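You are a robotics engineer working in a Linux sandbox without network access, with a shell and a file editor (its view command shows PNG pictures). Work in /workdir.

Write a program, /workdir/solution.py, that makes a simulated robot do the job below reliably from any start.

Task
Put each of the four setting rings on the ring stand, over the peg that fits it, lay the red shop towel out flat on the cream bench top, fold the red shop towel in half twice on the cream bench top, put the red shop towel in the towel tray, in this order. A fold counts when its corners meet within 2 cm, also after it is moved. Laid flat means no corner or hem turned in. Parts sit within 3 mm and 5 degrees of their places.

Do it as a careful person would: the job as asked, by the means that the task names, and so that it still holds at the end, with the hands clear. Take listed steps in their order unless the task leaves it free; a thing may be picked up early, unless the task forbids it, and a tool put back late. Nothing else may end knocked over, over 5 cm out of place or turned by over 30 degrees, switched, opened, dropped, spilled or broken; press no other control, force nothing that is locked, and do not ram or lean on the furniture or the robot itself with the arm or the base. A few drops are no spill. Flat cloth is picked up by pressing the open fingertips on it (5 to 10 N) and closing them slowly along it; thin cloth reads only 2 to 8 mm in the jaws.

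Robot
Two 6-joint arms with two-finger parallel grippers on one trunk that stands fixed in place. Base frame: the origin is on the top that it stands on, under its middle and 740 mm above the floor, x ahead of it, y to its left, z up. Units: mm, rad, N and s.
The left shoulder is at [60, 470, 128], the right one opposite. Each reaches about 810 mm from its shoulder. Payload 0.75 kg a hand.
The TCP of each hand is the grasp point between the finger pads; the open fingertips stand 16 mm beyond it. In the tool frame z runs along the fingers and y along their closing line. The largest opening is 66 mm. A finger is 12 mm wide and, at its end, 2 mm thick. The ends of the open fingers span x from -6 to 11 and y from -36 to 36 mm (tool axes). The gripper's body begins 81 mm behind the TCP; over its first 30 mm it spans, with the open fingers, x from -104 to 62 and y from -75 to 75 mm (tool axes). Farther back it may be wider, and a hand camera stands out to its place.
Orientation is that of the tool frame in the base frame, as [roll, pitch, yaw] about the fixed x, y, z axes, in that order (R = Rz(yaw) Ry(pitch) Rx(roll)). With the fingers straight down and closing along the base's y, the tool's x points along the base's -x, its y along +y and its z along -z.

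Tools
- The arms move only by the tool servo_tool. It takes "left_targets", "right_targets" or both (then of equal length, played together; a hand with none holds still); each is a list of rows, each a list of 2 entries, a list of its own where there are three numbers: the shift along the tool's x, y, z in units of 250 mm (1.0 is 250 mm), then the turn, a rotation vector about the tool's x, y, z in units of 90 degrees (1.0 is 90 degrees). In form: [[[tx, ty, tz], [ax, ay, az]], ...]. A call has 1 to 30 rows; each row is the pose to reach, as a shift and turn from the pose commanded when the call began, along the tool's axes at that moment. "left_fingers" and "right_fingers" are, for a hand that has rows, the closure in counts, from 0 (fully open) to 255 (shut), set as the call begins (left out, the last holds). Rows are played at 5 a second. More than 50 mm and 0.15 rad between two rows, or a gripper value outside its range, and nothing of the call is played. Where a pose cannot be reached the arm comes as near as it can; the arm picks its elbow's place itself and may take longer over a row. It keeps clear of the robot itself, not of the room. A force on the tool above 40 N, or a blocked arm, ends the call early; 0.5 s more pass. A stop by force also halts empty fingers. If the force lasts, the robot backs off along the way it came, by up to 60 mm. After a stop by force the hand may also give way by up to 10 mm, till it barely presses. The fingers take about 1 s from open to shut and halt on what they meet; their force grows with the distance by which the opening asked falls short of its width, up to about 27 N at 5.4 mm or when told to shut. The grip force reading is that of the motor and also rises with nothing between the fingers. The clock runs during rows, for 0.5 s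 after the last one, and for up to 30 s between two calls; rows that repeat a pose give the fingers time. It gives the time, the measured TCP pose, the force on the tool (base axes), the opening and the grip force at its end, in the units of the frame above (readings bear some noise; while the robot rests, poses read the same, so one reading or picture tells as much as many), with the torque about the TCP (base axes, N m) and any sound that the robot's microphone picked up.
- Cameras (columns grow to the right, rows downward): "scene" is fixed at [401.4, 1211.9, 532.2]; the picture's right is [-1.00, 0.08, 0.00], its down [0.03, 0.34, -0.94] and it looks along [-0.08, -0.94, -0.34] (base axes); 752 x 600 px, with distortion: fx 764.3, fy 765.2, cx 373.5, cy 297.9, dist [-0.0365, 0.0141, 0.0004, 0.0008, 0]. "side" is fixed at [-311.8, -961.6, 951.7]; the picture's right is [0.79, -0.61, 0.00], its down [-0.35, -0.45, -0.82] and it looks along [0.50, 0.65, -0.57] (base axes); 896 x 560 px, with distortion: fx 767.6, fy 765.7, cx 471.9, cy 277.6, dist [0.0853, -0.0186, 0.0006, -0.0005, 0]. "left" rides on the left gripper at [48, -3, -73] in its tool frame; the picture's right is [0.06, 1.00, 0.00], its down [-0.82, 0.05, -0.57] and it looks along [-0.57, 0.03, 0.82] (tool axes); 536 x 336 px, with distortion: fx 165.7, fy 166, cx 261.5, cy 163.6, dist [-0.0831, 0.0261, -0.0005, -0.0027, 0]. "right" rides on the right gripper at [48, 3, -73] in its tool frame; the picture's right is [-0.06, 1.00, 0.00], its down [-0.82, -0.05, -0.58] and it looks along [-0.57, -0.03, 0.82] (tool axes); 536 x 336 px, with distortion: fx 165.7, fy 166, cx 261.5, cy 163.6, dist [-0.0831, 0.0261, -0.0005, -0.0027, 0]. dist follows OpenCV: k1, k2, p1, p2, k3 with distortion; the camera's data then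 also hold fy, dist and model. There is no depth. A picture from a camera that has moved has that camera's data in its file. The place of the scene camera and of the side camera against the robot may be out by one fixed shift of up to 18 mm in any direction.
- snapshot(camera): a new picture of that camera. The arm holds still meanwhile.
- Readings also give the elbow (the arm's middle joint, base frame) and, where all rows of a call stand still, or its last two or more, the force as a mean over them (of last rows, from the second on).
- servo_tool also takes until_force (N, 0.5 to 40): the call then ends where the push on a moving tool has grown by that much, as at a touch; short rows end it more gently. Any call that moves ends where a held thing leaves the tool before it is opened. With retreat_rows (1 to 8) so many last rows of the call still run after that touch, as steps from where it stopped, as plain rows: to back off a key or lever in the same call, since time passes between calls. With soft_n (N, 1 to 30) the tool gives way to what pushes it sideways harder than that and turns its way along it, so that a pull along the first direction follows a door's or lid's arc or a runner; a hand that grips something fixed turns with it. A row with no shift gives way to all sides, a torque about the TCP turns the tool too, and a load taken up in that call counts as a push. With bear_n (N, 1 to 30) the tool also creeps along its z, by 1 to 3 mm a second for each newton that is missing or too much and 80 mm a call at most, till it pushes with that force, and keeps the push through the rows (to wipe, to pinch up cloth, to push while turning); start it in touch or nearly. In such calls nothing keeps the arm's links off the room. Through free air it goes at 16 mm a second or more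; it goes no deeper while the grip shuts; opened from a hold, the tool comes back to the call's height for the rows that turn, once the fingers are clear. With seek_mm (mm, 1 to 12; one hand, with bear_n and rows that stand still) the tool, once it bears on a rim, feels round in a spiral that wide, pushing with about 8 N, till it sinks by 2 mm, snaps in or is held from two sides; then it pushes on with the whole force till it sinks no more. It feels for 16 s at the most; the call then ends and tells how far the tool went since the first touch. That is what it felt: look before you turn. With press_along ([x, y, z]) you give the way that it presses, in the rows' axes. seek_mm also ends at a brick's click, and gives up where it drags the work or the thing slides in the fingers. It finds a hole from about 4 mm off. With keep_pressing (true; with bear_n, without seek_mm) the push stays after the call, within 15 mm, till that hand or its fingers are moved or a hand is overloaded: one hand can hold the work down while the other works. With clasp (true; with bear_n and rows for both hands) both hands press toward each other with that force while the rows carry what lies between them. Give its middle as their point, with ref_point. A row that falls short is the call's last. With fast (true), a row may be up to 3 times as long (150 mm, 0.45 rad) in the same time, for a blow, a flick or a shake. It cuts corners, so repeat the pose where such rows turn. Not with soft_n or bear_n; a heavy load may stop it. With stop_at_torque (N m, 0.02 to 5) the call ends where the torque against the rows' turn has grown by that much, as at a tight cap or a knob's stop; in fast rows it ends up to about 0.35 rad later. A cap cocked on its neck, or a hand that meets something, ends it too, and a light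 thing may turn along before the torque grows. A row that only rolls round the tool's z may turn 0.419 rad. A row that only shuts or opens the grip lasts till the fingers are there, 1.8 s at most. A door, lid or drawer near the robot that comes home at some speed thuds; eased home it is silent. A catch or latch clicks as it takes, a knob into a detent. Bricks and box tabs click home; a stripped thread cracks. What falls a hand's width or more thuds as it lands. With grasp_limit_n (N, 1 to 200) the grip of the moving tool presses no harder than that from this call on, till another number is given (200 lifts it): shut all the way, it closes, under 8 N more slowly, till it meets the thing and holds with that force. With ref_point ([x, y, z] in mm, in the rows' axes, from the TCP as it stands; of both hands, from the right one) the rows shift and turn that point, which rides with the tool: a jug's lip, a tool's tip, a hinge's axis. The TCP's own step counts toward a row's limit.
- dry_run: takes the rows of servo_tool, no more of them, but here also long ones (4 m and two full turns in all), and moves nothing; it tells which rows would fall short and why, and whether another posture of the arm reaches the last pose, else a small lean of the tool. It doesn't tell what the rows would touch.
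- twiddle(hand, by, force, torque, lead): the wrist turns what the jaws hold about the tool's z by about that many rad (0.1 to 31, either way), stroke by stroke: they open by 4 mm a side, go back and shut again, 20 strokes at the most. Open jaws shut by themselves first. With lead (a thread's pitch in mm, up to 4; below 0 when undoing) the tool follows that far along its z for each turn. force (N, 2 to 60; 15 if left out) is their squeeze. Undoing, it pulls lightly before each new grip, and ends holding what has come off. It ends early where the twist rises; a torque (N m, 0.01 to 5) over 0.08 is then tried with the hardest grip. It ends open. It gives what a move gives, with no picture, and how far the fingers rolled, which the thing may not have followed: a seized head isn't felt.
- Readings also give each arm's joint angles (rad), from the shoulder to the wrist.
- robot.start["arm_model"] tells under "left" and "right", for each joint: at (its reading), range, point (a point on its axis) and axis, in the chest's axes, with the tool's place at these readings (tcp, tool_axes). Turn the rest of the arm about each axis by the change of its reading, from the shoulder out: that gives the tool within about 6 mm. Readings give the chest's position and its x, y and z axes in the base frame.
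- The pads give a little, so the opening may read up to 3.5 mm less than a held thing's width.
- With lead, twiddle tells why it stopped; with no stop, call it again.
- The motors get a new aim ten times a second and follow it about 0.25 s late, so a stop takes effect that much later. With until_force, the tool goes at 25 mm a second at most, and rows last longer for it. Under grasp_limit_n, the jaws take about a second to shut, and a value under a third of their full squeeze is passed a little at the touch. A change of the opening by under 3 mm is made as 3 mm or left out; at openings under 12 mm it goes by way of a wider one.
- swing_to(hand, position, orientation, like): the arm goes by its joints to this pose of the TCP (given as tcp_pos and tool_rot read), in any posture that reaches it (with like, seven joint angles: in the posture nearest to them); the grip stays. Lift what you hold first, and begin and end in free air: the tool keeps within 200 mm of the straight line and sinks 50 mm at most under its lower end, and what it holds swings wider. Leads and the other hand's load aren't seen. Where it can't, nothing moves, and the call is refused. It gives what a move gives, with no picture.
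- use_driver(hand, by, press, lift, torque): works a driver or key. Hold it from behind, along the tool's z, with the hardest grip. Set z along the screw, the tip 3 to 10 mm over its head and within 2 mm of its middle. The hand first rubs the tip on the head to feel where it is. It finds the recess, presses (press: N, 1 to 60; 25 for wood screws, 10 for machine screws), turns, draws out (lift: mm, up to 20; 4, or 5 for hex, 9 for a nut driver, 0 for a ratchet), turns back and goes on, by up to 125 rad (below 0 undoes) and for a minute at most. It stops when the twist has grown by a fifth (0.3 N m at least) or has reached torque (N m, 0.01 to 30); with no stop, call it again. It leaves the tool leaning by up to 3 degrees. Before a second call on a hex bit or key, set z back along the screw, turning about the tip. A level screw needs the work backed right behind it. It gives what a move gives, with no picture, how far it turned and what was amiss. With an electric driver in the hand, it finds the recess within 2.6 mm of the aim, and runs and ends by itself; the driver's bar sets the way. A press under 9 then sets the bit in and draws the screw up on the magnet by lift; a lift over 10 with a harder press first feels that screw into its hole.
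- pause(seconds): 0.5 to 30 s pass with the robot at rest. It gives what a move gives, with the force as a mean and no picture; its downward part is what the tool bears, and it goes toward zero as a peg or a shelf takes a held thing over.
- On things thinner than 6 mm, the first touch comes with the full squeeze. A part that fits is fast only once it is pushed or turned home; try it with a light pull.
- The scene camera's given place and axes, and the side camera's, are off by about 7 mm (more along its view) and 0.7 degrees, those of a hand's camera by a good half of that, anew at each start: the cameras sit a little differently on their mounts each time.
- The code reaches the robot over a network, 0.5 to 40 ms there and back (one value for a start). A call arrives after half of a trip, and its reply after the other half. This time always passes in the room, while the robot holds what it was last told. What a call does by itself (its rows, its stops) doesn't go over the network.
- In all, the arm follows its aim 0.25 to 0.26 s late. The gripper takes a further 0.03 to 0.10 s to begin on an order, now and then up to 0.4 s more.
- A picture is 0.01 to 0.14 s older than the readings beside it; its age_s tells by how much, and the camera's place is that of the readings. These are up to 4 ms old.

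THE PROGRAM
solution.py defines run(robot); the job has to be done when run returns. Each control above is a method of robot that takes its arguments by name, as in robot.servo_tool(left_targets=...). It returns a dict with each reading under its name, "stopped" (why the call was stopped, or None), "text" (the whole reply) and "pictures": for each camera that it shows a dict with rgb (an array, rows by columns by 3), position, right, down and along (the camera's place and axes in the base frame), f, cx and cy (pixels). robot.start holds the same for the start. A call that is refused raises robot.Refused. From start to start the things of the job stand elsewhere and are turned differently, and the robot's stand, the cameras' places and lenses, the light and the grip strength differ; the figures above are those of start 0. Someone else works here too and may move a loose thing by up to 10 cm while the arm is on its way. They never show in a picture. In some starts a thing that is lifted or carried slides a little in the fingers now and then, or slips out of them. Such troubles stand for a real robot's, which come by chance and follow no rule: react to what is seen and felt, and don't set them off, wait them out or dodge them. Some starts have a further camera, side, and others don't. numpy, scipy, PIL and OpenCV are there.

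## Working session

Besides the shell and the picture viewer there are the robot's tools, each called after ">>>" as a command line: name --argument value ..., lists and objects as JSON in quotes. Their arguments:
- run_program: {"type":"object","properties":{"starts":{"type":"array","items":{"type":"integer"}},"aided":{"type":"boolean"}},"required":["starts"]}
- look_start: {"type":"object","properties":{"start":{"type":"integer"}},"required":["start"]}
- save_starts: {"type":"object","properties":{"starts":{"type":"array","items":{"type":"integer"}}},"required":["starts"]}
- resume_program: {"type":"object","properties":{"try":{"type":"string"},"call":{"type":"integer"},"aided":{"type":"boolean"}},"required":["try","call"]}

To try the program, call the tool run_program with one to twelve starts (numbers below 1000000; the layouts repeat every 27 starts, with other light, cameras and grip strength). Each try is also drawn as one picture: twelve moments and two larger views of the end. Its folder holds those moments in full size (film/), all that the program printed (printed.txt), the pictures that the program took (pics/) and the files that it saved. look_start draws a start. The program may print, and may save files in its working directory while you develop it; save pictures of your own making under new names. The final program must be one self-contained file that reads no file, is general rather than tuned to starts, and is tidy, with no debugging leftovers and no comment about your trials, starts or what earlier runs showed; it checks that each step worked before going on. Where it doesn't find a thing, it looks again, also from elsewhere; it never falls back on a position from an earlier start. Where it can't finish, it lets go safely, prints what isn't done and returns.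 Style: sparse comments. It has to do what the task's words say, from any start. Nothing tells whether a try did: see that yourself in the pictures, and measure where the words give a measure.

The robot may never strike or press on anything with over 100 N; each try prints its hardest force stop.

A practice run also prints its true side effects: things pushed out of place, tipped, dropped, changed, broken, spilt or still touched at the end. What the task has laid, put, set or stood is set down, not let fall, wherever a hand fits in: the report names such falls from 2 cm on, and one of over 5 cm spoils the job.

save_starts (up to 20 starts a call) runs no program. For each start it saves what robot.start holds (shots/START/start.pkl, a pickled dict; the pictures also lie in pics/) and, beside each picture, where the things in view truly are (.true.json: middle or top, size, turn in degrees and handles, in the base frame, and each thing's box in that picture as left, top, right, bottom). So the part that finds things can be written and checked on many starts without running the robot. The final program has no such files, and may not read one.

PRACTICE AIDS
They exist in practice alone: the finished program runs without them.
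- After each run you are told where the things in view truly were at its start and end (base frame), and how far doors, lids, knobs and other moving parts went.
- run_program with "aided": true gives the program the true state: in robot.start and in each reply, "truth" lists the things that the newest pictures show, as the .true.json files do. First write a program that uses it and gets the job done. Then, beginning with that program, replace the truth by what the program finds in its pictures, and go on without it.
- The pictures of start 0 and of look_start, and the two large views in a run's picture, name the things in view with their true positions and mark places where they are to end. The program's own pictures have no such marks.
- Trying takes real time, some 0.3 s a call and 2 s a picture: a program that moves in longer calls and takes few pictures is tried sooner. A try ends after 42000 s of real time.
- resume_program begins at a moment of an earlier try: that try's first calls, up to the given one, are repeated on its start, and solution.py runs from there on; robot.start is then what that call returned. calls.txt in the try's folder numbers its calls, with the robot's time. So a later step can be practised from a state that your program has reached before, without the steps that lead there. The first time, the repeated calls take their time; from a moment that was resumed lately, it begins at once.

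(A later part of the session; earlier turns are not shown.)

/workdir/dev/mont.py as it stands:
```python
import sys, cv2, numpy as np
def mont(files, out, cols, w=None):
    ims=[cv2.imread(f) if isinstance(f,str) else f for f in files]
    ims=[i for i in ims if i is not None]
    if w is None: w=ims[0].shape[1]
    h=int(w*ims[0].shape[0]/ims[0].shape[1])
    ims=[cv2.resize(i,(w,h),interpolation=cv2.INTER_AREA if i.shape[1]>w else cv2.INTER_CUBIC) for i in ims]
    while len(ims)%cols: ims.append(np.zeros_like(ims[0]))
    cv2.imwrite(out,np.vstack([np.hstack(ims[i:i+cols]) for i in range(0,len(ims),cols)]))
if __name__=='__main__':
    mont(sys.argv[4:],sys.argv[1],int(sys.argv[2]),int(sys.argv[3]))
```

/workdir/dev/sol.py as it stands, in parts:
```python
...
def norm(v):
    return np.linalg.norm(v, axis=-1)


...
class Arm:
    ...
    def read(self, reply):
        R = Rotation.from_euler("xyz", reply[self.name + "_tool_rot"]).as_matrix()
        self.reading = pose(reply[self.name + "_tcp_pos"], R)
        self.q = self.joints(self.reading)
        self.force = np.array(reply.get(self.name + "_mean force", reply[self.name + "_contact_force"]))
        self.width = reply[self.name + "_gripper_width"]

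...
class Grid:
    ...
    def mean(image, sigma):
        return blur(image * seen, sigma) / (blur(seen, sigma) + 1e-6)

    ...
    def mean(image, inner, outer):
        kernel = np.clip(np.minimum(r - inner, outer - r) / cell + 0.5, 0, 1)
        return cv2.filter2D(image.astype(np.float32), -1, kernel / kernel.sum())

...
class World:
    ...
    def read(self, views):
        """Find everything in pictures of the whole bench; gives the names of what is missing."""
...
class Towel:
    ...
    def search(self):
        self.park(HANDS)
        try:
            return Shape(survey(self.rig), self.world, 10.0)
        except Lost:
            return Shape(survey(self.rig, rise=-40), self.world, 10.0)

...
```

View /tmp/m.png

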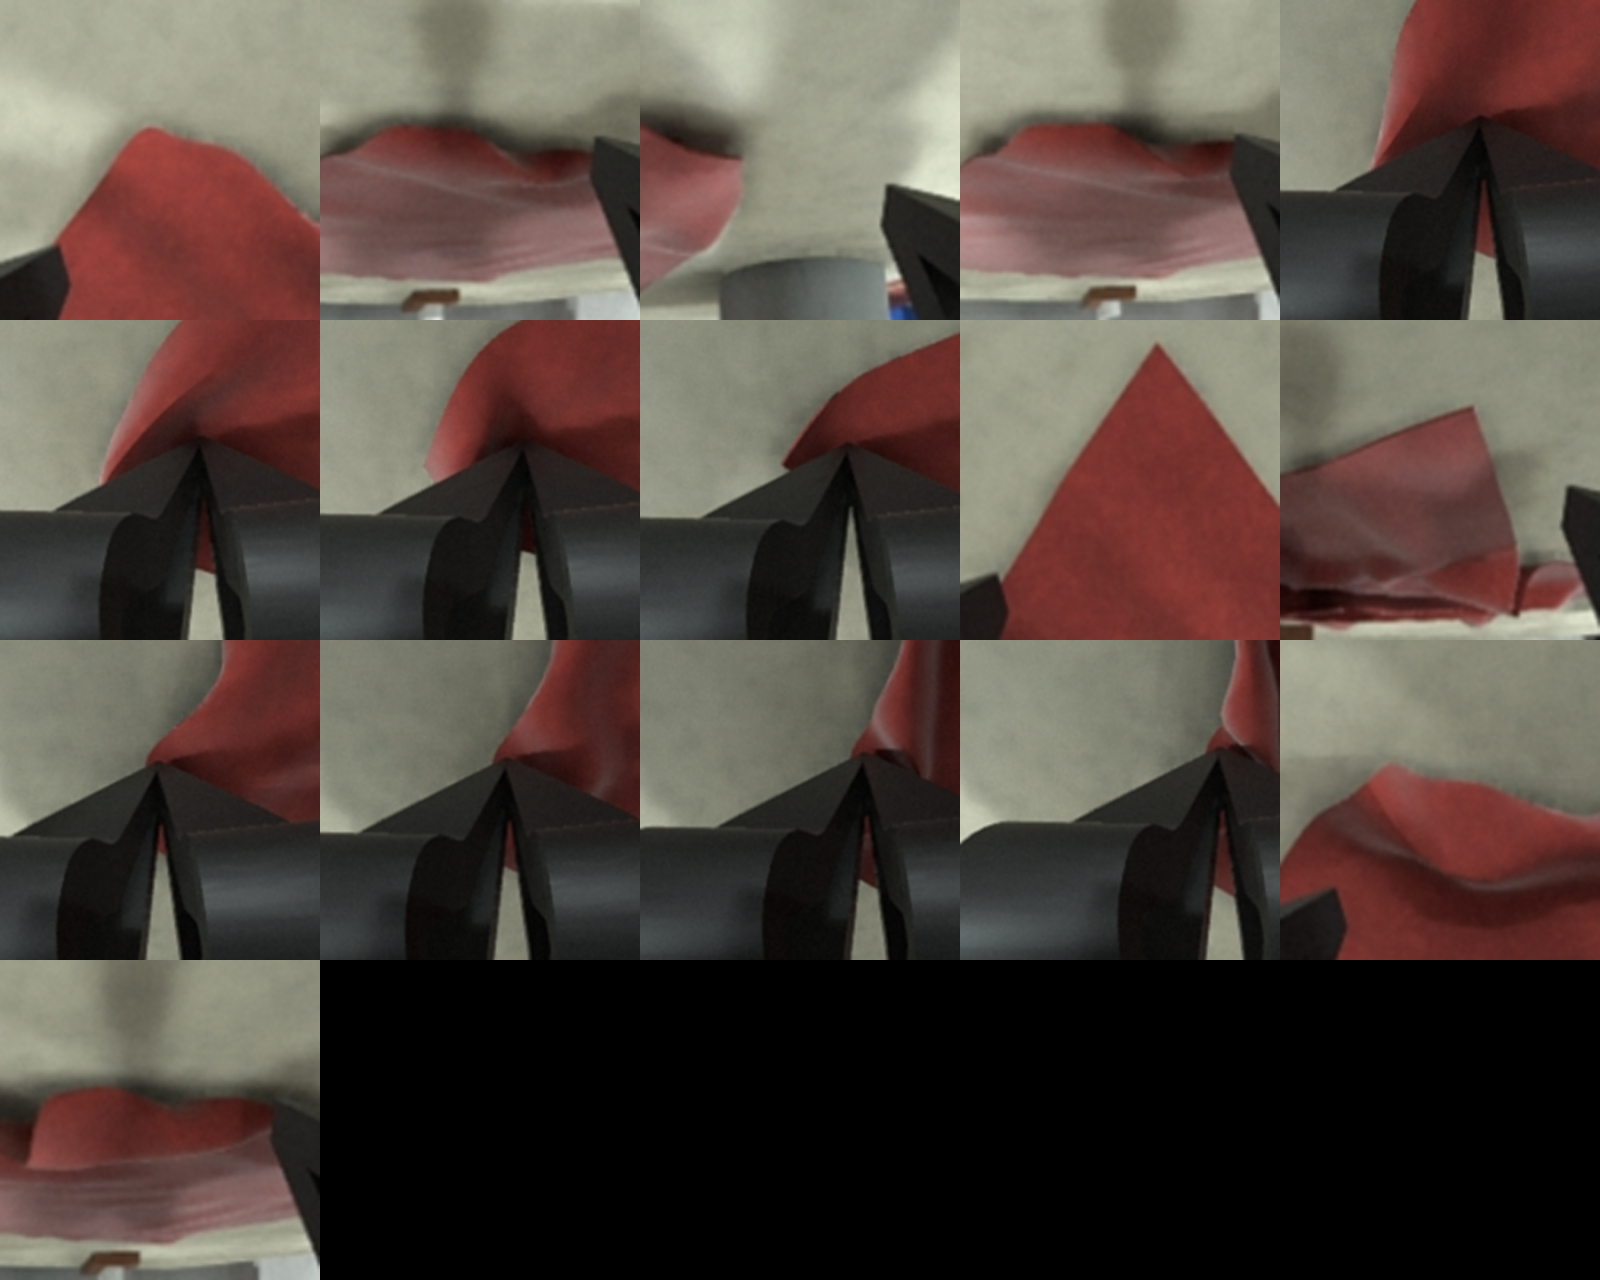

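```bash
cd /workdir && python3 dev/mont.py /tmp/m.png 3 450 runs/072_*/0193_shape.png runs/072_*/*_after.png runs/072_*/0241_shape.png; grep -E "hover|pressed|shut" runs/072_*/log.txt
```

```text
[208 319s]   hover left at [290.  92.] err [-0.9  1.6  2.4] closing 0.5 lean 0.00 F 2.11 w 39.60
[209 321s]   pressed left at [290.  92.] err [ 0.7 -0.2  1.2] closing 0.3 lean 0.00 F 9.80 w 39.60
[210 327s]   shut left at [290.  92.] err [1.  0.9 1. ] closing 1.3 lean 0.00 F 10.17 w 2.70
```

View /tmp/m.png

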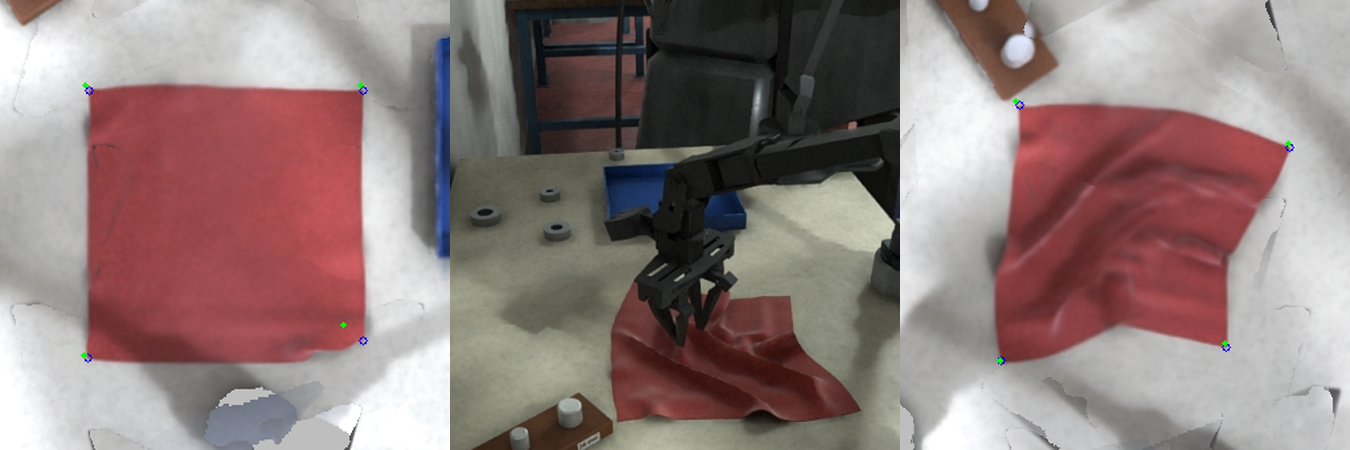

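```bash
cd /workdir && cat > dev/bad.py <<'E'
import sys,re,glob,numpy as np,os
lo,hi=float(sys.argv[2]),float(sys.argv[3]); F=[]
for d in sorted(glob.glob('runs/%s_*'%sys.argv[1])):
    job=None; prev=0
    for l in open(d+'/log.txt').read().splitlines():
        if ' hang3 ' in l: H=np.array(eval(l.split('hang3')[1])); job=np.argsort(H[:,2]),'+' if H[:,0].mean()>315 else '-'
        elif ' hang' in l: job=None
        if 'shape area' in l:
            a=float(l.split()[4])
            if job and lo<=a<=hi:
                C=np.array(eval(re.search(r'true (\[\[.*\]\])',l)[1])); n=int(l.split()[0][1:]); F.append('%s/%04d_shape.png'%(d,n))
                print(d[14:],n,job[1],prev,'>',a,'lead',C[job[0][2:]].tolist(),'trail',C[job[0][:2]].tolist(),'hang z',H[job[0],2])
            job=None; prev=a
os.system('python3 dev/mont.py /tmp/m.png 5 300 '+' '.join(F[:15]))
E
python3 dev/bad.py 071 0.99 1.1 | head -12; echo; python3 dev/bad.py 071 0.85 0.955
```

```text
108 475 - 0.66 > 0.99 lead [[108, -114, 4], [102, 196, 8]] trail [[395, -67, 1], [391, 223, 2]] hang z [ 66  69 308 322]
108 522 - 0.99 > 1.02 lead [[107, 194, 1], [109, -113, 3]] trail [[416, 206, 3], [398, -84, 1]] hang z [ 53  67 307 311]
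108 590 - 0.93 > 1.0 lead [[93, 186, 1], [106, -116, 6]] trail [[403, 208, 2], [390, -86, 1]] hang z [ 48  60 304 313]
109 342 - 0.6 > 1.01 lead [[99, -117, 1], [126, 192, 1]] trail [[429, 167, 1], [408, -144, 7]] hang z [ 29  46 306 314]
109 551 - 0.83 > 1.01 lead [[139, -117, 1], [93, 178, 1]] trail [[427, -111, 1], [399, 199, 2]] hang z [ 26  54 299 315]
109 595 + 1.03 > 1.02 lead [[555, 182, 1], [540, -121, 1]] trail [[255, 215, 1], [237, -94, 11]] hang z [ 40  52 297 309]
110 373 - 0.57 > 1.02 lead [[97, -114, 2], [100, 203, 1]] trail [[406, 200, 1], [406, -112, 1]] hang z [ 43  47 307 313]
110 517 - 0.89 > 1.0 lead [[102, 198, 1], [96, -107, 5]] trail [[411, 202, 3], [400, -111, 11]] hang z [ 46  50 307 310]
111 392 - 0.6 > 1.02 lead [[115, 177, 1], [103, -124, 1]] trail [[415, 197, 1], [414, -112, 2]] hang z [ 40  48 294 306]
111 526 - 0.95 > 1.0 lead [[111, 191, 1], [102, -121, 1]] trail [[405, -120, 3], [415, 195, 1]] hang z [ 46  52 303 310]
112 378 - 0.47 > 1.02 lead [[94, -122, 1], [100, 190, 1]] trail [[412, 191, 1], [397, -106, 12]] hang z [ 47  56 302 307]
112 422 - 1.02 > 1.01 lead [[138, 176, 1], [101, -126, 1]] trail [[408, -120, 15], [418, 183, 1]] hang z [ 36  52 303 314]

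108 566 - 1.02 > 0.93 lead [[98, 193, 1], [109, -115, 4]] trail [[346, 207, 1], [398, -68, 1]] hang z [ 47  69 302 310]
108 637 - 1.01 > 0.89 lead [[97, 193, 1], [106, -115, 4]] trail [[343, 207, 1], [374, -94, 9]] hang z [ 50  63 300 309]
110 469 - 0.63 > 0.92 lead [[102, 200, 1], [101, -113, 4]] trail [[401, -104, 3], [339, 193, 1]] hang z [ 44  45 300 318]
110 493 + 0.92 > 0.89 lead [[501, 207, 1], [548, -76, 10]] trail [[255, -79, 4], [287, 231, 1]] hang z [ 42  85 276 295]
111 469 - 0.96 > 0.91 lead [[170, -130, 2], [105, 168, 1]] trail [[418, 167, 1], [395, -146, 3]] hang z [ 46  71 289 303]
111 493 + 0.91 > 0.95 lead [[561, -117, 3], [517, 189, 9]] trail [[242, 176, 1], [252, -139, 1]] hang z [ 48  51 307 311]
113 553 - 1.0 > 0.89 lead [[100, 184, 1], [106, -121, 1]] trail [[346, 196, 1], [380, -70, 11]] hang z [ 52  67 302 309]
115 356 - 0.54 > 0.88 lead [[104, -121, 4], [95, 188, 1]] trail [[318, -112, 1], [382, 166, 37]] hang z [ 18  51 298 311]
115 410 + 0.99 > 0.93 lead [[538, -120, 1], [561, 186, 1]] trail [[293, -98, 1], [309, 212, 1]] hang z [ 31  46 306 306]
115 434 - 0.93 > 0.88 lead [[161, -133, 1], [135, 178, 2]] trail [[390, 168, 1], [380, -144, 1]] hang z [ 64  86 274 314]
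117 539 - 1.01 > 0.94 lead [[94, -115, 1], [156, 191, 1]] trail [[411, -129, 1], [371, 148, 8]] hang z [ 42  70 302 313]
117 583 - 0.95 > 0.92 lead [[127, 179, 3], [105, -115, 1]] trail [[410, -103, 1], [333, 166, 4]] hang z [ 47 104 272 300]
```

View /tmp/m.png

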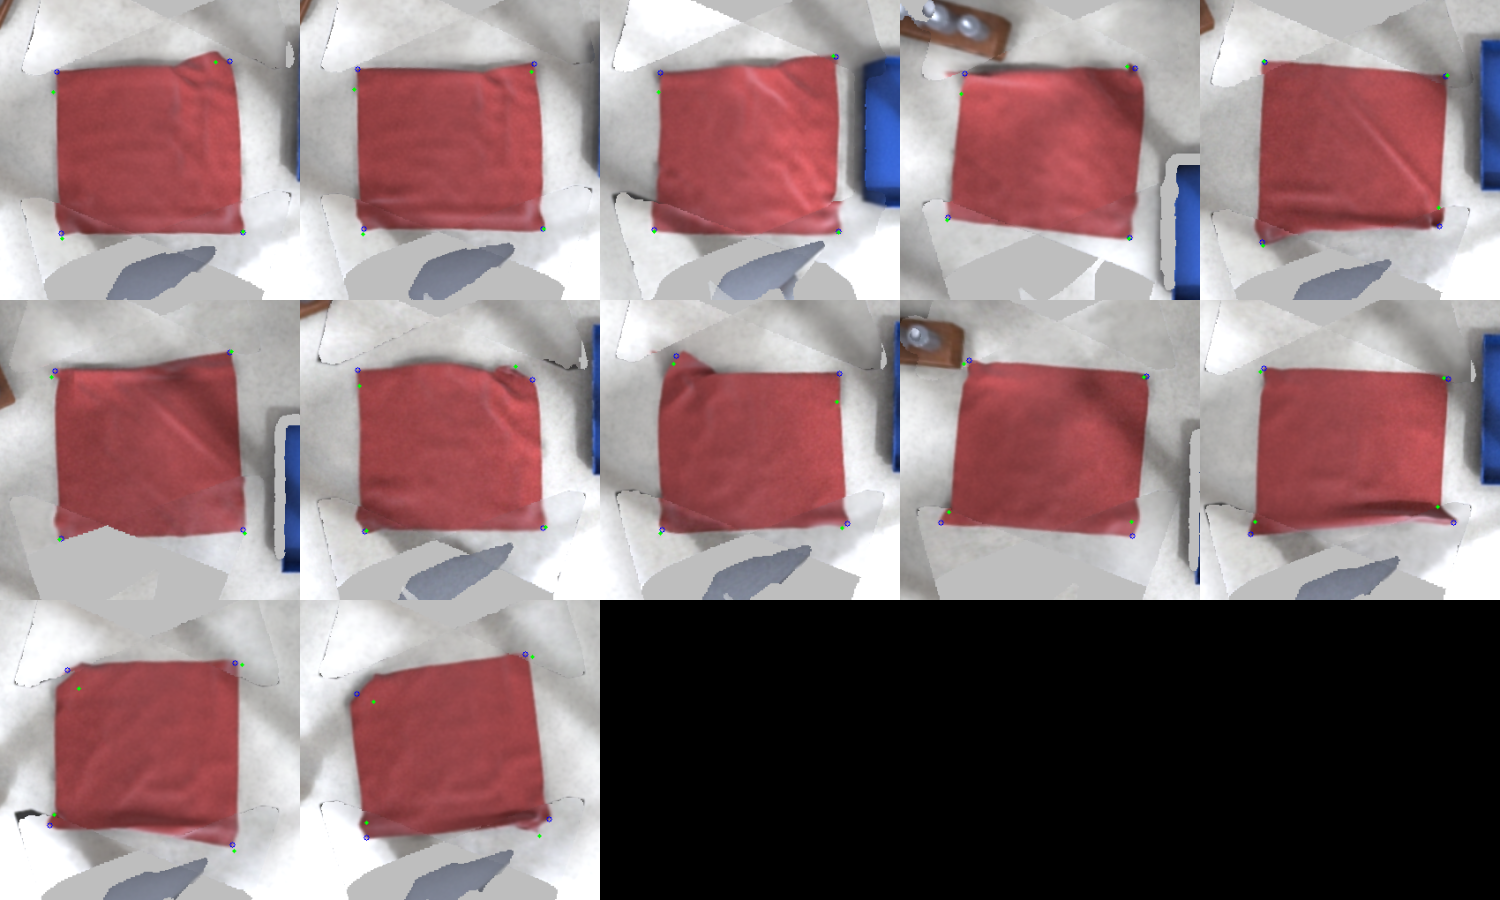

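```bash
cd /workdir && for f in dev/x_f[1-6].py dev/x_c[4-9].py dev/x_c1[0-2].py dev/x_e*.py; do echo "$f: $(grep -hoE '^ *def \w+\(.*\)|^#.*|""".*"""' $f | sed 's/def //; s/^ *//' | tr '\n' ' ' | cut -c1-230)"; done; ls; cat dev/dec.py | head -30
```

```text
dev/x_f1.py: run(robot) arc(ts) 
dev/x_f2.py: run(robot) 
dev/x_f3.py: run(robot) side_look(h,p,hd,name) 
dev/x_f4.py: run(robot) 
dev/x_f5.py: run(robot) 
dev/x_f6.py: run(robot) 
dev/x_c4.py: run(robot) 
dev/x_c5.py: run(robot) 
dev/x_c6.py: run(robot) 
dev/x_c7.py: run(robot) 
dev/x_c8.py: run(robot) site(i,j,t,inner,opening,mode,name,h='left') 
dev/x_c9.py: run(robot) trial(st,hd,opening,force,tilt,h='left',**kw) 
dev/x_c10.py: run(robot) trial(i,j,t,opening,outside,tilt,force=7,h='left',**kw) 
dev/x_c11.py: run(robot) trial(i,j,t,opening,outside,tilt,force=7,h='left',**kw) 
dev/x_c12.py: run(robot) pic(n) 
dev/x_e1.py: stage(T,what,shape) load(robot,RUN) run(robot) run0(robot) 
dev/x_e10.py: run0(robot) go(T,shape,W=50,F=10,back=185,tilt=0.85,low=22,path=((0,152),(50,125),(120,70),(170,38)),travel=205,bias=0,pull=0,inset=18) 
dev/x_e2.py: lay(T,shape,d,mode,ear,inset,W,tilt=0.0) run0(robot) 
dev/x_e3.py: run0(robot) 
dev/x_e4.py: patch(v,c) shift(a,b) run0(robot) 
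dev/x_e5.py: run0(robot) 
dev/x_e6.py: run0(robot) go(T,shape,W=36,inset=10,tip=0.1,short=24,apex=120,low=14) 
dev/x_e7.py: run0(robot) go(T,shape,W=50,F=10,back=130,paths=(),bias=0) 
dev/x_e8.py: run0(robot) rel(T,what,tips=None) go(T,shape,c=22,g=10,ear=12,tilt=0.04,F=8,turn=0.0,low=12) 
dev/x_e9.py: run0(robot) pair_frame(point,heading,tilt=0.0) A(T,shape,W=50,F=10,tilt=0.9,low=24,bias=0,x0=560,path=((50,125),(120,70),(190,35)),travel=230,op=24) go(frames,step) C(T,shape,c=30,g=8,ear=14,H=170,short=20,low=13,op=36,tilt=0.0) 
dev
pics
runs
shots
solution.py
src
src_bak068
start0
import sys,re,glob,numpy as np
np.set_printoptions(suppress=True,linewidth=200)
for d in sorted(glob.glob('runs/%s_*'%sys.argv[1])):
    L=open(d+'/log.txt').read().splitlines(); before=None
    for i,l in enumerate(L):
        if 'STAGE step1' in l: before=np.array(eval(l.split('|')[-1]))
        if ' hang5 ' in l:
            H=np.array(eval(l.split('hang5')[1])); sh=[x for x in L[i-4:i] if ' shut ' in x]
            P=[(np.array(re.search(r'at \[(.*?)\]',x).group(1).split(),float)+np.array(re.search(r'err \[(.*?)\]',x).group(1).split(),float)[:2],float(x.split()[-1])) for x in sh]
            near=min(P,key=lambda p:p[0][0]); far=max(P,key=lambda p:p[0][0])
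            A=[x for x in L[i:] if 'STAGE' in x]
            if not A: continue
            A=np.array(eval(A[0].split('|')[-1])); u=far[0]-near[0]; u/=np.linalg.norm(u); v=np.array([-u[1],u[0]])
            s=(before[:,:2]-near[0])@v; b=sorted(np.where(s<0)[0],key=lambda k:-before[k,2]); t=sorted(np.where(s>0)[0],key=lambda k:before[k,2]); o=b+t
            f=lambda a:(a-a.mean()).round().astype(int)
            print(d[-7:],'w %.1f %.1f'%(near[1],far[1]),'len',f(abs(s[o])),'hang',f(-H[o,2]),int(H[:,2].mean()),'flare',f(H[o,:2]@v),'end',f(A[o,:2]@v),'x0',f(before[o,:2]@u),'x',f(A[o,:2]@u))
```

```bash
cd /workdir && python3 dev/dec.py 070; python3 dev/dec.py 071; cat dev/f1.py | head -20;  python3 dev/f1.py 070; python3 dev/f1.py 071
```

```text
start10 w 4.0 6.9 len [ 2  5 -2 -5] hang [ 4  8 -8 -2] 28 flare [-14  -1  14   0] end [-11   6   1   4] x0 [-7  2 -1  6] x [-8 -2  1  9]
start21 w 4.6 3.3 len [ 0  3 -2 -2] hang [ -7  15  11 -19] 16 flare [-13 -15  12  16] end [-17  15  14 -13] x0 [-2  5  2 -4] x [-17  14  27 -23]
start67 w 5.5 7.4 len [-2  3 -2  1] hang [-3  9  1 -7] 32 flare [-16  -8  17   6] end [-7  8  8 -9] x0 [-4  8  2 -5] x [ -2   5  10 -14]
start75 w 4.0 9.9 len [ 3  3 -3 -3] hang [ 4  4 -8  0] 24 flare [-14   4   3   7] end [-7  4  0  4] x0 [-3  4 -5  4] x [-1 -2 -2  5]
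start75 w 6.6 3.8 len [ 16 -26  11  -1] hang [ -5   9  15 -19] 16 flare [-20 -10  14  16] end [-19 -14  30   2] x0 [-11  29  -4 -15] x [-37  50  10 -23]
start91 w 3.9 2.9 len [  9  12 -26   5] hang [ 6  9 -7 -7] 30 flare [-10  -7  -7  24] end [-9  1  1  8] x0 [ -8  -4  24 -12] x [-8 -8 26 -9]
tart109 w 3.8 8.7 len [ 0  6 -1 -6] hang [ 2  7 -9  1] 25 flare [-22   6   4  12] end [-14   8  -1   6] x0 [-7  0  1  6] x [-6  2 -4  7]
tart110 w 7.3 7.6 len [ 0  0 -1  1] hang [  5   5   4 -14] 23 flare [-8 -1  4  6] end [-7  2 10 -4] x0 [-3  4  2 -4] x [ -2   6   8 -11]
tart110 w 7.6 4.3 len [  5   1   4 -11] hang [  8   8   6 -23] 30 flare [-14  -8  12  11] end [-6  7  8 -9] x0 [  1   7   2 -10] x [-8 12  4 -7]
tart114 w 3.7 8.7 len [-9  1  7  2] hang [-3  5 -6  3] 31 flare [-12 -14  12  13] end [-12   4  -1   8] x0 [-4  0 -1  4] x [-6  3 -3  6]
tart114 w 4.0 11.2 len [-9  1  3  4] hang [-2 11 -1 -8] 30 flare [-36  -4  17  22] end [-31   4  16  12] x0 [-7  2  5  0] x [14 -9 -1 -4]
tart115 w 4.8 3.3 len [ 1  4 -5  0] hang [-11  15  16 -19] 16 flare [ -5 -29  28   6] end [ -6 -26  42 -10] x0 [ 3 10 -4 -9] x [-20  23  45 -48]
tart116 w 8.6 4.7 len [-6 11  4 -9] hang [ 10   0  15 -25] 16 flare [-11   5   3   2] end [  9  -9  21 -21] x0 [ 3  0  4 -7] x [ 28 -16  21 -33]
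tart120 w 6.4 5.2 len [ 2  8 -3 -6] hang [ 10   4   6 -20] 30 flare [-10 -24   6  28] end [ -6 -24  23   6] x0 [ 7 -6  6 -6] x [ 26 -12   3 -17]
import sys,re,glob,numpy as np
np.set_printoptions(precision=0,suppress=True)
for d in sorted(sum([glob.glob('runs/%s_*'%r) for r in sys.argv[1:]],[])):
    L=open(d+'/log.txt').read().splitlines()
    for i,l in enumerate(L):
        if 'shape area' in l: prev=np.array(eval(re.search(r'true (\[\[.*\]\])',l)[1]),float)
        if ' hang4 ' in l:
            H=np.array(eval(l.split('hang4')[1]),float); A=[x for x in L[i:] if 'shape area' in x]
            if not A: continue
            C=np.array(eval(re.search(r'true (\[\[.*\]\])',A[0])[1]),float); P=prev
            o=np.argsort(P[:,1]); (rn,rf),(ln,lf)=[sorted(k,key=lambda k:P[k,0]) for k in (o[:2],o[2:])]
            ax=(P[rf]-P[rn]+P[lf]-P[ln])[:2]/2; ay=(P[ln]-P[rn]+P[lf]-P[rf])[:2]/2
            e=(C[ln]-C[rn]+C[lf]-C[rf])[:2]; e/=np.linalg.norm(e); R=np.array([[e[1],-e[0]],e])
            I=lambda v:np.round(v).astype(int).tolist()
            print(d[5:],l.split()[0][1:],'turn %.2f'%np.arctan2(-ay[0],ay[1]),'shear %3.0f'%(ax@ay/308),'len',I([np.linalg.norm((P[a]-P[b])[:2]) for a,b in((rn,rf),(ln,lf),(rn,ln),(rf,lf))]),'z',I(P[[rn,rf,ln,lf],2]),'hang far-near',I(H[rf]-H[rn]),I(H[lf]-H[ln]),'->',I(R@(C[rf]-C[rn])[:2]),I(R@(C[lf]-C[ln])[:2]))
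070_start10 221 turn -0.00 shear  -1 len [313, 308, 313, 311] z [1, 1, 1, 1] hang far-near [14, -3, 2] [7, -6, -3] -> [9, -3] [7, -3]
070_start21 204 turn 0.01 shear   1 len [311, 301, 311, 311] z [1, 5, 5, 1] hang far-near [17, 0, 0] [3, -4, -2] -> [7, -3] [6, 0]
070_start40 314 turn 0.01 shear -20 len [296, 295, 298, 288] z [18, 5, 13, 18] hang far-near [28, -11, -7] [29, -12, 0] -> [-3, -9] [26, -11]
070_start64 373 turn -0.01 shear  -7 len [309, 298, 305, 311] z [3, 1, 8, 1] hang far-near [18, -10, 4] [4, -7, 5] -> [7, -13] [9, -3]
070_start67 197 turn -0.10 shear  -1 len [314, 300, 311, 313] z [1, 1, 1, 1] hang far-near [16, 13, -1] [-3, 10, 40] -> [16, 13] [45, 11]
070_start67 261 turn -0.01 shear  -2 len [315, 310, 313, 313] z [3, 3, 1, 1] hang far-near [21, -3, 3] [2, -4, 5] -> [12, -5] [7, -3]
070_start75 198 turn 0.01 shear   2 len [312, 302, 309, 301] z [1, 14, 4, 1] hang far-near [24, 5, 2] [3, -7, -2] -> [7, 0] [9, 0]
070_start75 324 turn 0.04 shear  28 len [292, 309, 310, 289] z [8, 23, 6, 8] hang far-near [42, 28, 15] [33, 8, 1] -> [43, 39] [12, 11]
070_start91 225 turn 0.00 shear -18 len [315, 299, 312, 293] z [1, 1, 2, 18] hang far-near [3, -5, -5] [25, -11, 1] -> [4, -3] [37, -30]
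071_start109 357 turn -0.08 shear  -2 len [310, 304, 310, 312] z [1, 7, 1, 1] hang far-near [25, 1, 2] [1, -6, -3] -> [7, -6] [5, -5]
071_start109 624 turn -0.06 shear -12 len [306, 302, 312, 303] z [9, 1, 1, 1] hang far-near [7, -10, 1] [2, -7, 1] -> [6, -7] [7, -8]
071_start110 388 turn -0.00 shear   1 len [309, 306, 317, 312] z [2, 1, 1, 1] hang far-near [16, 2, 2] [4, -4, -3] -> [7, -1] [6, -3]
071_start110 532 turn -0.03 shear   8 len [304, 309, 305, 313] z [5, 11, 1, 3] hang far-near [15, 10, -2] [0, 13, 2] -> [7, 4] [13, 14]
071_start111 541 turn -0.03 shear  12 len [303, 304, 312, 315] z [1, 3, 1, 1] hang far-near [10, 16, -1] [-9, 17, 24] -> [5, 17] [23, 15]
071_start114 393 turn 0.09 shear  -0 len [313, 305, 308, 315] z [1, 1, 2, 1] hang far-near [-5, -16, 21] [7, -9, -5] -> [24, -16] [3, -11]
071_start114 439 turn -0.05 shear  -7 len [307, 305, 307, 307] z [1, 1, 1, 1] hang far-near [3, -11, -4] [6, -5, -6] -> [4, -10] [5, -5]
071_start114 542 turn -0.03 shear  -2 len [308, 304, 298, 309] z [12, 11, 7, 1] hang far-near [44, -2, 0] [10, -3, -4] -> [9, -10] [5, -1]
071_start115 493 turn -0.01 shear  -4 len [305, 307, 313, 309] z [9, 1, 1, 2] hang far-near [10, -6, 4] [3, -6, -1] -> [7, -4] [4, -6]
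071_start116 411 turn -0.07 shear  17 len [314, 276, 310, 316] z [4, 1, 1, 1] hang far-near [16, 11, -3] [2, 9, 37] -> [4, 16] [44, 15]
071_start116 608 turn -0.08 shear  11 len [304, 314, 303, 301] z [1, 1, 1, 5] hang far-near [1, 19, -2] [10, 8, 1] -> [3, 17] [11, 13]
071_start120 418 turn -0.01 shear   8 len [305, 302, 313, 309] z [4, 1, 4, 1] hang far-near [2, 8, -4] [27, 6, -2] -> [13, 6] [12, 3]
```

```bash
cd /workdir && tail -5 dev/f1b.py | cut -c1-420; python3 dev/f1b.py 070 071 | cut -c1-200; f(){ ls runs/$1/0$2_$3.png; }; python3 dev/mont.py /tmp/m.png 4 400 $(f 071_start116 411 hang4) $(f 071_start114 393 hang4) $(f 071_start111 541 hang4) $(f 071_start110 388 hang4) runs/071_start115/*hang5.png runs/071_start116/*hang5.png runs/071_start120/*hang5.png runs/071_start109/*hang5.png
```

```text
                n,f=sorted(k,key=lambda k:P[k,0]); u=(P[f]-P[n])[:2]; ln=np.linalg.norm(u); u/=ln
                if ln<303: continue
                c=(P[f]+P[n])[:2]/2; v=np.array([-u[1],u[0]])*(1 if h=='right' else -1)
                out.append(((S['shut',h][0]-c)@u,'%s %s %s pressed %.1f inset %.0f W %.0f F %.0f w %.1f  dz %d'%(d[5:],l.split()[0][1:],h,(S['pressed',h][0]-c)@u,(S['shut',h][0]-c)@v,S['pressed',h][2],S['pressed',h][1],S['shut',h][2],H[f,2]-H[n,2])))
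for a,b in sorted(out): print('%5.1f'%a,b)
 -5.1 070_start21 204 right pressed -4.9 inset 18 W 44 F 12 w 2.4  dz 0
 -4.0 070_start75 198 right pressed -3.5 inset 11 W 44 F 11 w 2.7  dz 2
 -3.5 070_start75 324 left pressed -3.8 inset 19 W 44 F 11 w 3.5  dz 1
 -3.3 071_start114 439 right pressed -2.8 inset 5 W 44 F 10 w 2.8  dz -4
 -2.9 070_start67 261 left pressed -3.3 inset 22 W 44 F 11 w 2.7  dz 5
 -2.0 070_start67 261 right pressed -1.2 inset 12 W 44 F 10 w 2.3  dz 3
 -1.8 071_start120 418 right pressed -1.4 inset 22 W 44 F 11 w 2.3  dz -4
 -1.5 070_start10 221 left pressed -1.9 inset 18 W 44 F 11 w 3.0  dz -3
 -1.4 071_start114 439 left pressed -2.1 inset 20 W 43 F 9 w 2.5  dz -6
 -1.3 070_start67 197 right pressed 0.5 inset 14 W 44 F 11 w 2.3  dz -1
 -0.8 071_start114 542 right pressed -0.1 inset 4 W 44 F 9 w 5.6  dz 0
  0.1 071_start114 542 left pressed -0.3 inset 21 W 43 F 10 w 2.2  dz -4
  0.2 070_start91 225 right pressed 0.6 inset 17 W 44 F 11 w 3.1  dz -5
  0.9 071_start110 388 right pressed 1.9 inset 20 W 44 F 11 w 3.0  dz 2
  1.1 071_start114 393 left pressed -0.2 inset 25 W 44 F 11 w 3.7  dz -5
  1.1 071_start114 393 right pressed 1.3 inset 12 W 44 F 11 w 4.0  dz 21
  1.2 071_start110 532 right pressed 2.0 inset 16 W 44 F 11 w 2.3  dz -2
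  1.3 070_start64 373 right pressed 1.6 inset 11 W 44 F 11 w 2.3  dz 4
  2.1 071_start116 608 right pressed 2.1 inset 14 W 44 F 11 w 3.2  dz -2
  2.1 071_start116 411 right pressed 2.3 inset 17 W 44 F 11 w 2.9  dz -3
  2.5 071_start111 541 right pressed 3.0 inset 25 W 44 F 11 w 2.9  dz -1
  3.6 071_start109 357 right pressed 4.1 inset 15 W 44 F 11 w 3.4  dz 2
  3.6 070_start10 221 right pressed 4.0 inset 16 W 44 F 11 w 2.6  dz 2
  3.8 071_start110 388 left pressed 3.4 inset 22 W 44 F 11 w 3.0  dz -3
  4.3 071_start116 608 left pressed 5.2 inset 14 W 44 F 11 w 5.0  dz 1
  4.7 071_start109 624 right pressed 4.3 inset 16 W 44 F 11 w 2.9  dz 1
  5.1 071_start109 357 left pressed 5.0 inset 15 W 44 F 11 w 2.9  dz -3
  5.6 071_start115 493 right pressed 4.7 inset 9 W 44 F 9 w 3.0  dz 4
  6.0 071_start110 532 left pressed 6.8 inset 17 W 44 F 10 w 6.3  dz 2
  6.1 071_start111 541 left pressed 6.0 inset 13 W 44 F 11 w 3.0  dz 24
  8.8 071_start115 493 left pressed 8.1 inset 17 W 44 F 11 w 2.4  dz -1
 11.4 071_start115 653 left pressed 12.1 inset 15 W 44 F 11 w 4.2  dz 1
```

View /tmp/m.png

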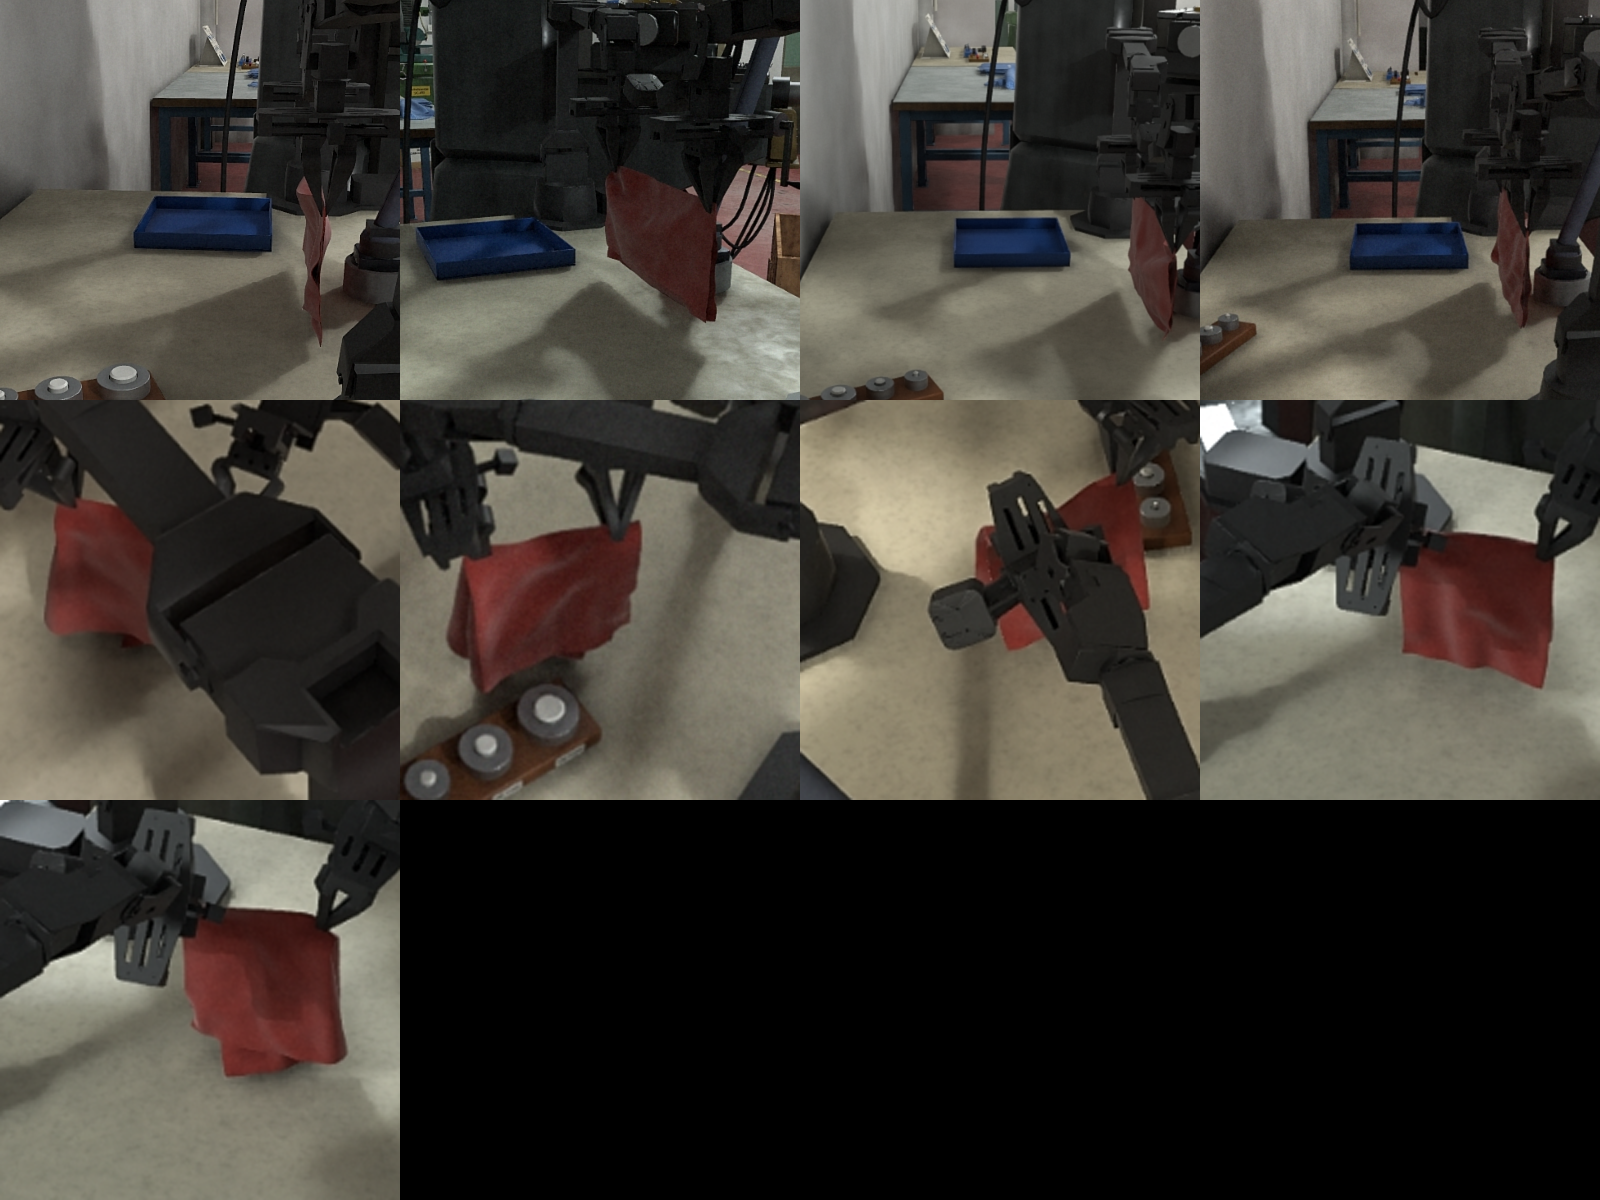

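```bash
cd /workdir && cat dev/x_e8.py | head -40; sed -n '/^def C/,$p' dev/x_e9.py; for d in runs/0[3-6]*; do v=$(grep -h VARIANT $d/log.txt 2>/dev/null | head -1 | cut -d' ' -f4-); [ -n "$v" ] && echo "${d:5:3} $v $(grep -h STAGE $d/log.txt | tail -1 | cut -d'|' -f1 | cut -d' ' -f4- | cut -c1-60)"; done | cut -c1-170
```

```text
def run0(robot):
    V=NEXT(); T=load(robot,V.pop('ck','051_start7/ck_381')); shape=T.look(np.array([305.,35])); go(T,shape,**V)
def rel(T,what,tips=None):
    STATE['robot'].snapshot(camera='scene'); C=corners(); tips=tips or {h:tip_of(T.arms[h].true) for h in HANDS}
    dbg(what,[(h,T.arms[h].width,((C[k]-tips[h])*[1,SIGN[h],1]).round().astype(int).tolist()) for h,k in (('left',[0,3]),('right',[1,2]))]); return tips
def go(T,shape,c=22,g=10,ear=12,tilt=0.04,F=8,turn=0.0,low=12):
    poses={}; pts={}; W=c+g; inset=c-W/2
    for h in HANDS:
        end=shape.side(SIGN[h]*LEFT); s=end.length-ear+6 if h=='left' else ear-3
        pts[h]=p=end.point(s,inset-3*(h=='left'))
        poses[h]=tip_pose(at(p,0),rot_z(SIGN[h]*turn)@rot(tilt*at(end.along,0))@attitude(bearing(-SIGN[h]*end.along)))
    rel(T,'BEFORE',{h:at(pts[h],0) for h in HANDS})
    T.gather(poses,W,F,4,0.5)
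    for h in HANDS: dbg_hand('pinched',h,tip_of(T.arms[h].true),50,3)
    P=lambda s,z: {h:tip_pose(at(pts[h]-SIGN[h]*s*LEFT,z),poses[h][:3,:3]) for h in HANDS}
    T.rig.move(P(30,90),step=15)
    T.rig.move(P(55,low),step=15); tips=rel(T,'DOWN')
    T.rig.grip({h:30 for h in HANDS}); rel(T,'OPEN',tips)
    T.rig.move({'left':P(90,low)['left'],'right':P(55,low)['right']},step=8)
    T.rig.move({'left':[P(90,50)['left'],P(20,60)['left']]},step=15)
    T.rig.move({'right':P(90,low)['right']},step=8)
    T.rig.move({'right':P(90,50)['right']},step=15)
    rel(T,'WIPED',tips)
def C(T,shape,c=30,g=8,ear=14,H=170,short=20,low=13,op=36,tilt=0.0):
    end=shape.side(-LEFT); W=c+g; inset=c-W/2
    pts={'left':end.point(ear,inset),'right':end.point(end.length-11,inset)}
    poses={'left':tip_pose(at(pts['left'],0),rot(tilt*at(end.along,0))@attitude(bearing(-end.along),0.0)),'right':tip_pose(at(pts['right'],0),attitude(bearing(end.along),-0.28))}
    dbg('gap',hand_gap(*poses.values()),[T.arms[h].stretch(P) for h,P in poses.items()],[T.room(P,W) for P in poses.values()])
    assert hand_gap(*poses.values())>8
    T.gather(poses,W,8,4,1.0)
    dbg_hand('pinched','left',tip_of(T.arms['left'].true),50,3)
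    R={h:P[:3,:3] for h,P in poses.items()}; d=shape.side(-AHEAD).along*-1
    T.sweep(pts,R,d,[(15,70),(30,H),(90,H-45)])
    dbg_snap('apex'); C_=corners(); tgt=C_[np.argsort(C_[:,2])[:2]].mean(0); L=(tgt[:2]-pts['left'])@d-short
    T.sweep(pts,R,d,[(L-25,low+18),(L,low)],14)
    dbg_snap('down'); dbg([tip_of(a.true).round() for a in T.arms.values()])
    T.release(HANDS,op)
    shape=T.look(tgt[:2]+[75,-75],back=195,height=170,z=5); dbg_stage(T,'fold2',shape)
046 W=42 tray [[224, -295, 6], [245, -272, 5], [239, -270, 7], [250, 
047 W=28,inset=3,tip=0.25 tray [[251, -261, 11], [266, -267, 5], [246, -264, 5], [256,
048 W=28,inset=3,tip=0.25,top=75,drag=[(-20,75),(30,50),(76,20)] tray [[258, -252, 12], [254, -256, 5], [256, -252, 7], [260,
049 W=28,inset=3,tip=0.25,top=110,drag=[(-20,110),(30,75),(76,20)] tray [[254, -253, 12], [252, -257, 5], [253, -253, 7], [257,
050 W=28,inset=3,tip=0.25,top=55,drag=[(-20,55),(30,45),(76,20)] tray [[254, -252, 12], [250, -255, 5], [252, -252, 7], [256,
052 W=36 fold2 near [50, 4, 4, 199] max 231 open 0.35 
053 W=28,inset=6,tip=0.12,short=18 fold2 near [75, 5, 5, 201] max 228 open 0.34 
054 paths=[[(0,150),(60,125),(130,70)],[(180,30)],[(220,12)],[(270,6)]] fold2 near [6, 25, 7, 6] max 30 open 0.26 
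055 W=36,inset=14 
056 W=44,inset=17,tilt=0.08 
057 W=30,inset=8,tilt=0.25 
058 c=20 
059 c=26 
060 c=32 
061 f='A' 
062 f='C' 
063 f='C' fold2 near [4, 36, 229, 4] max 249 open 0.31 
064 tilt=0.85 step1 near [5, 6, 6, 5] max 318 open 0.50 
065 tilt=0.85,W=64,F=12,pull=4,inset=12 step1 near [5, 6, 6, 5] max 318 open 0.50 
066 tilt=0.7,back=205,low=16 fold2 near [10, 9, 9, 9] max 17 open 0.27 
067 tilt=0.7,back=205,low=16,W=38,F=9 fold2 near [6, 13, 9, 6] max 25 open 0.27 
069  T=quick(robot); shape=nearly(T); tries=[0]*4; rs=np.random.RandomState(VARIANT()) 
```

```bash
cd /workdir && cat > dev/shear.py <<'E'
import sys,re,glob,numpy as np
def sh(P):
    o=np.argsort(P[:,1]); (rn,rf),(ln,lf)=[sorted(k,key=lambda k:P[k,0]) for k in (o[:2],o[2:])]
    return (np.linalg.norm((P[lf]-P[rn])[:2])-np.linalg.norm((P[rf]-P[ln])[:2]))/2**.5,P[[rn,rf,ln,lf],:2]
E=[]
for d in sorted(sum([glob.glob('runs/%s_*'%r) for r in sys.argv[1:]],[])):
    L=open(d+'/log.txt').read().splitlines()
    for i,l in enumerate(L):
        if 'CORNERS' in l and all(x[0]=='.' for x in l.split()[3:]):
            o=[]
            for m in L[i-1],[x for x in L[:i-1] if 'shape area' in x][-1]:
                a,A=sh(np.array(eval(re.search(r'corners (\[\[.*?\]\])',m)[1]),float)); b,B=sh(np.array(eval(re.search(r'true (\[\[.*\]\])',m)[1]),float)); o.append((a,(A-B).astype(int).tolist()))
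            print(d[14:],'true %.0f close %.0f far %.0f'%(b,o[0][0],o[1][0]),o[0][1])
E
python3 dev/shear.py 071
```

```text
109 true -2 close -0 far -6 [[3, 4], [2, 2], [5, 2], [6, 2]]
109 true -15 close -11 far -8 [[8, -4], [3, 3], [4, 1], [5, 3]]
109 true -12 close -12 far -7 [[4, 4], [4, 2], [5, 3], [4, 3]]
110 true 1 close -0 far -3 [[2, 1], [1, -2], [3, -3], [3, -5]]
111 true -8 close -8 far -5 [[2, 2], [-1, 1], [1, -2], [8, -7]]
111 true 12 close 11 far 12 [[2, 2], [0, 1], [3, 0], [1, -2]]
114 true -0 close -0 far -4 [[-2, -1], [-4, -5], [0, -4], [0, -6]]
114 true -7 close -7 far -7 [[-2, -1], [-5, -6], [0, -6], [-1, -7]]
115 true -4 close -5 far -2 [[4, -3], [3, -7], [7, -4], [8, -9]]
116 true 17 close 15 far 2 [[3, 2], [0, -1], [-7, -8], [3, -2]]
116 true 11 close 12 far 12 [[1, 2], [0, -2], [4, 0], [3, -2]]
120 true 8 close 7 far 11 [[1, 4], [-1, 0], [3, -1], [2, -2]]
```

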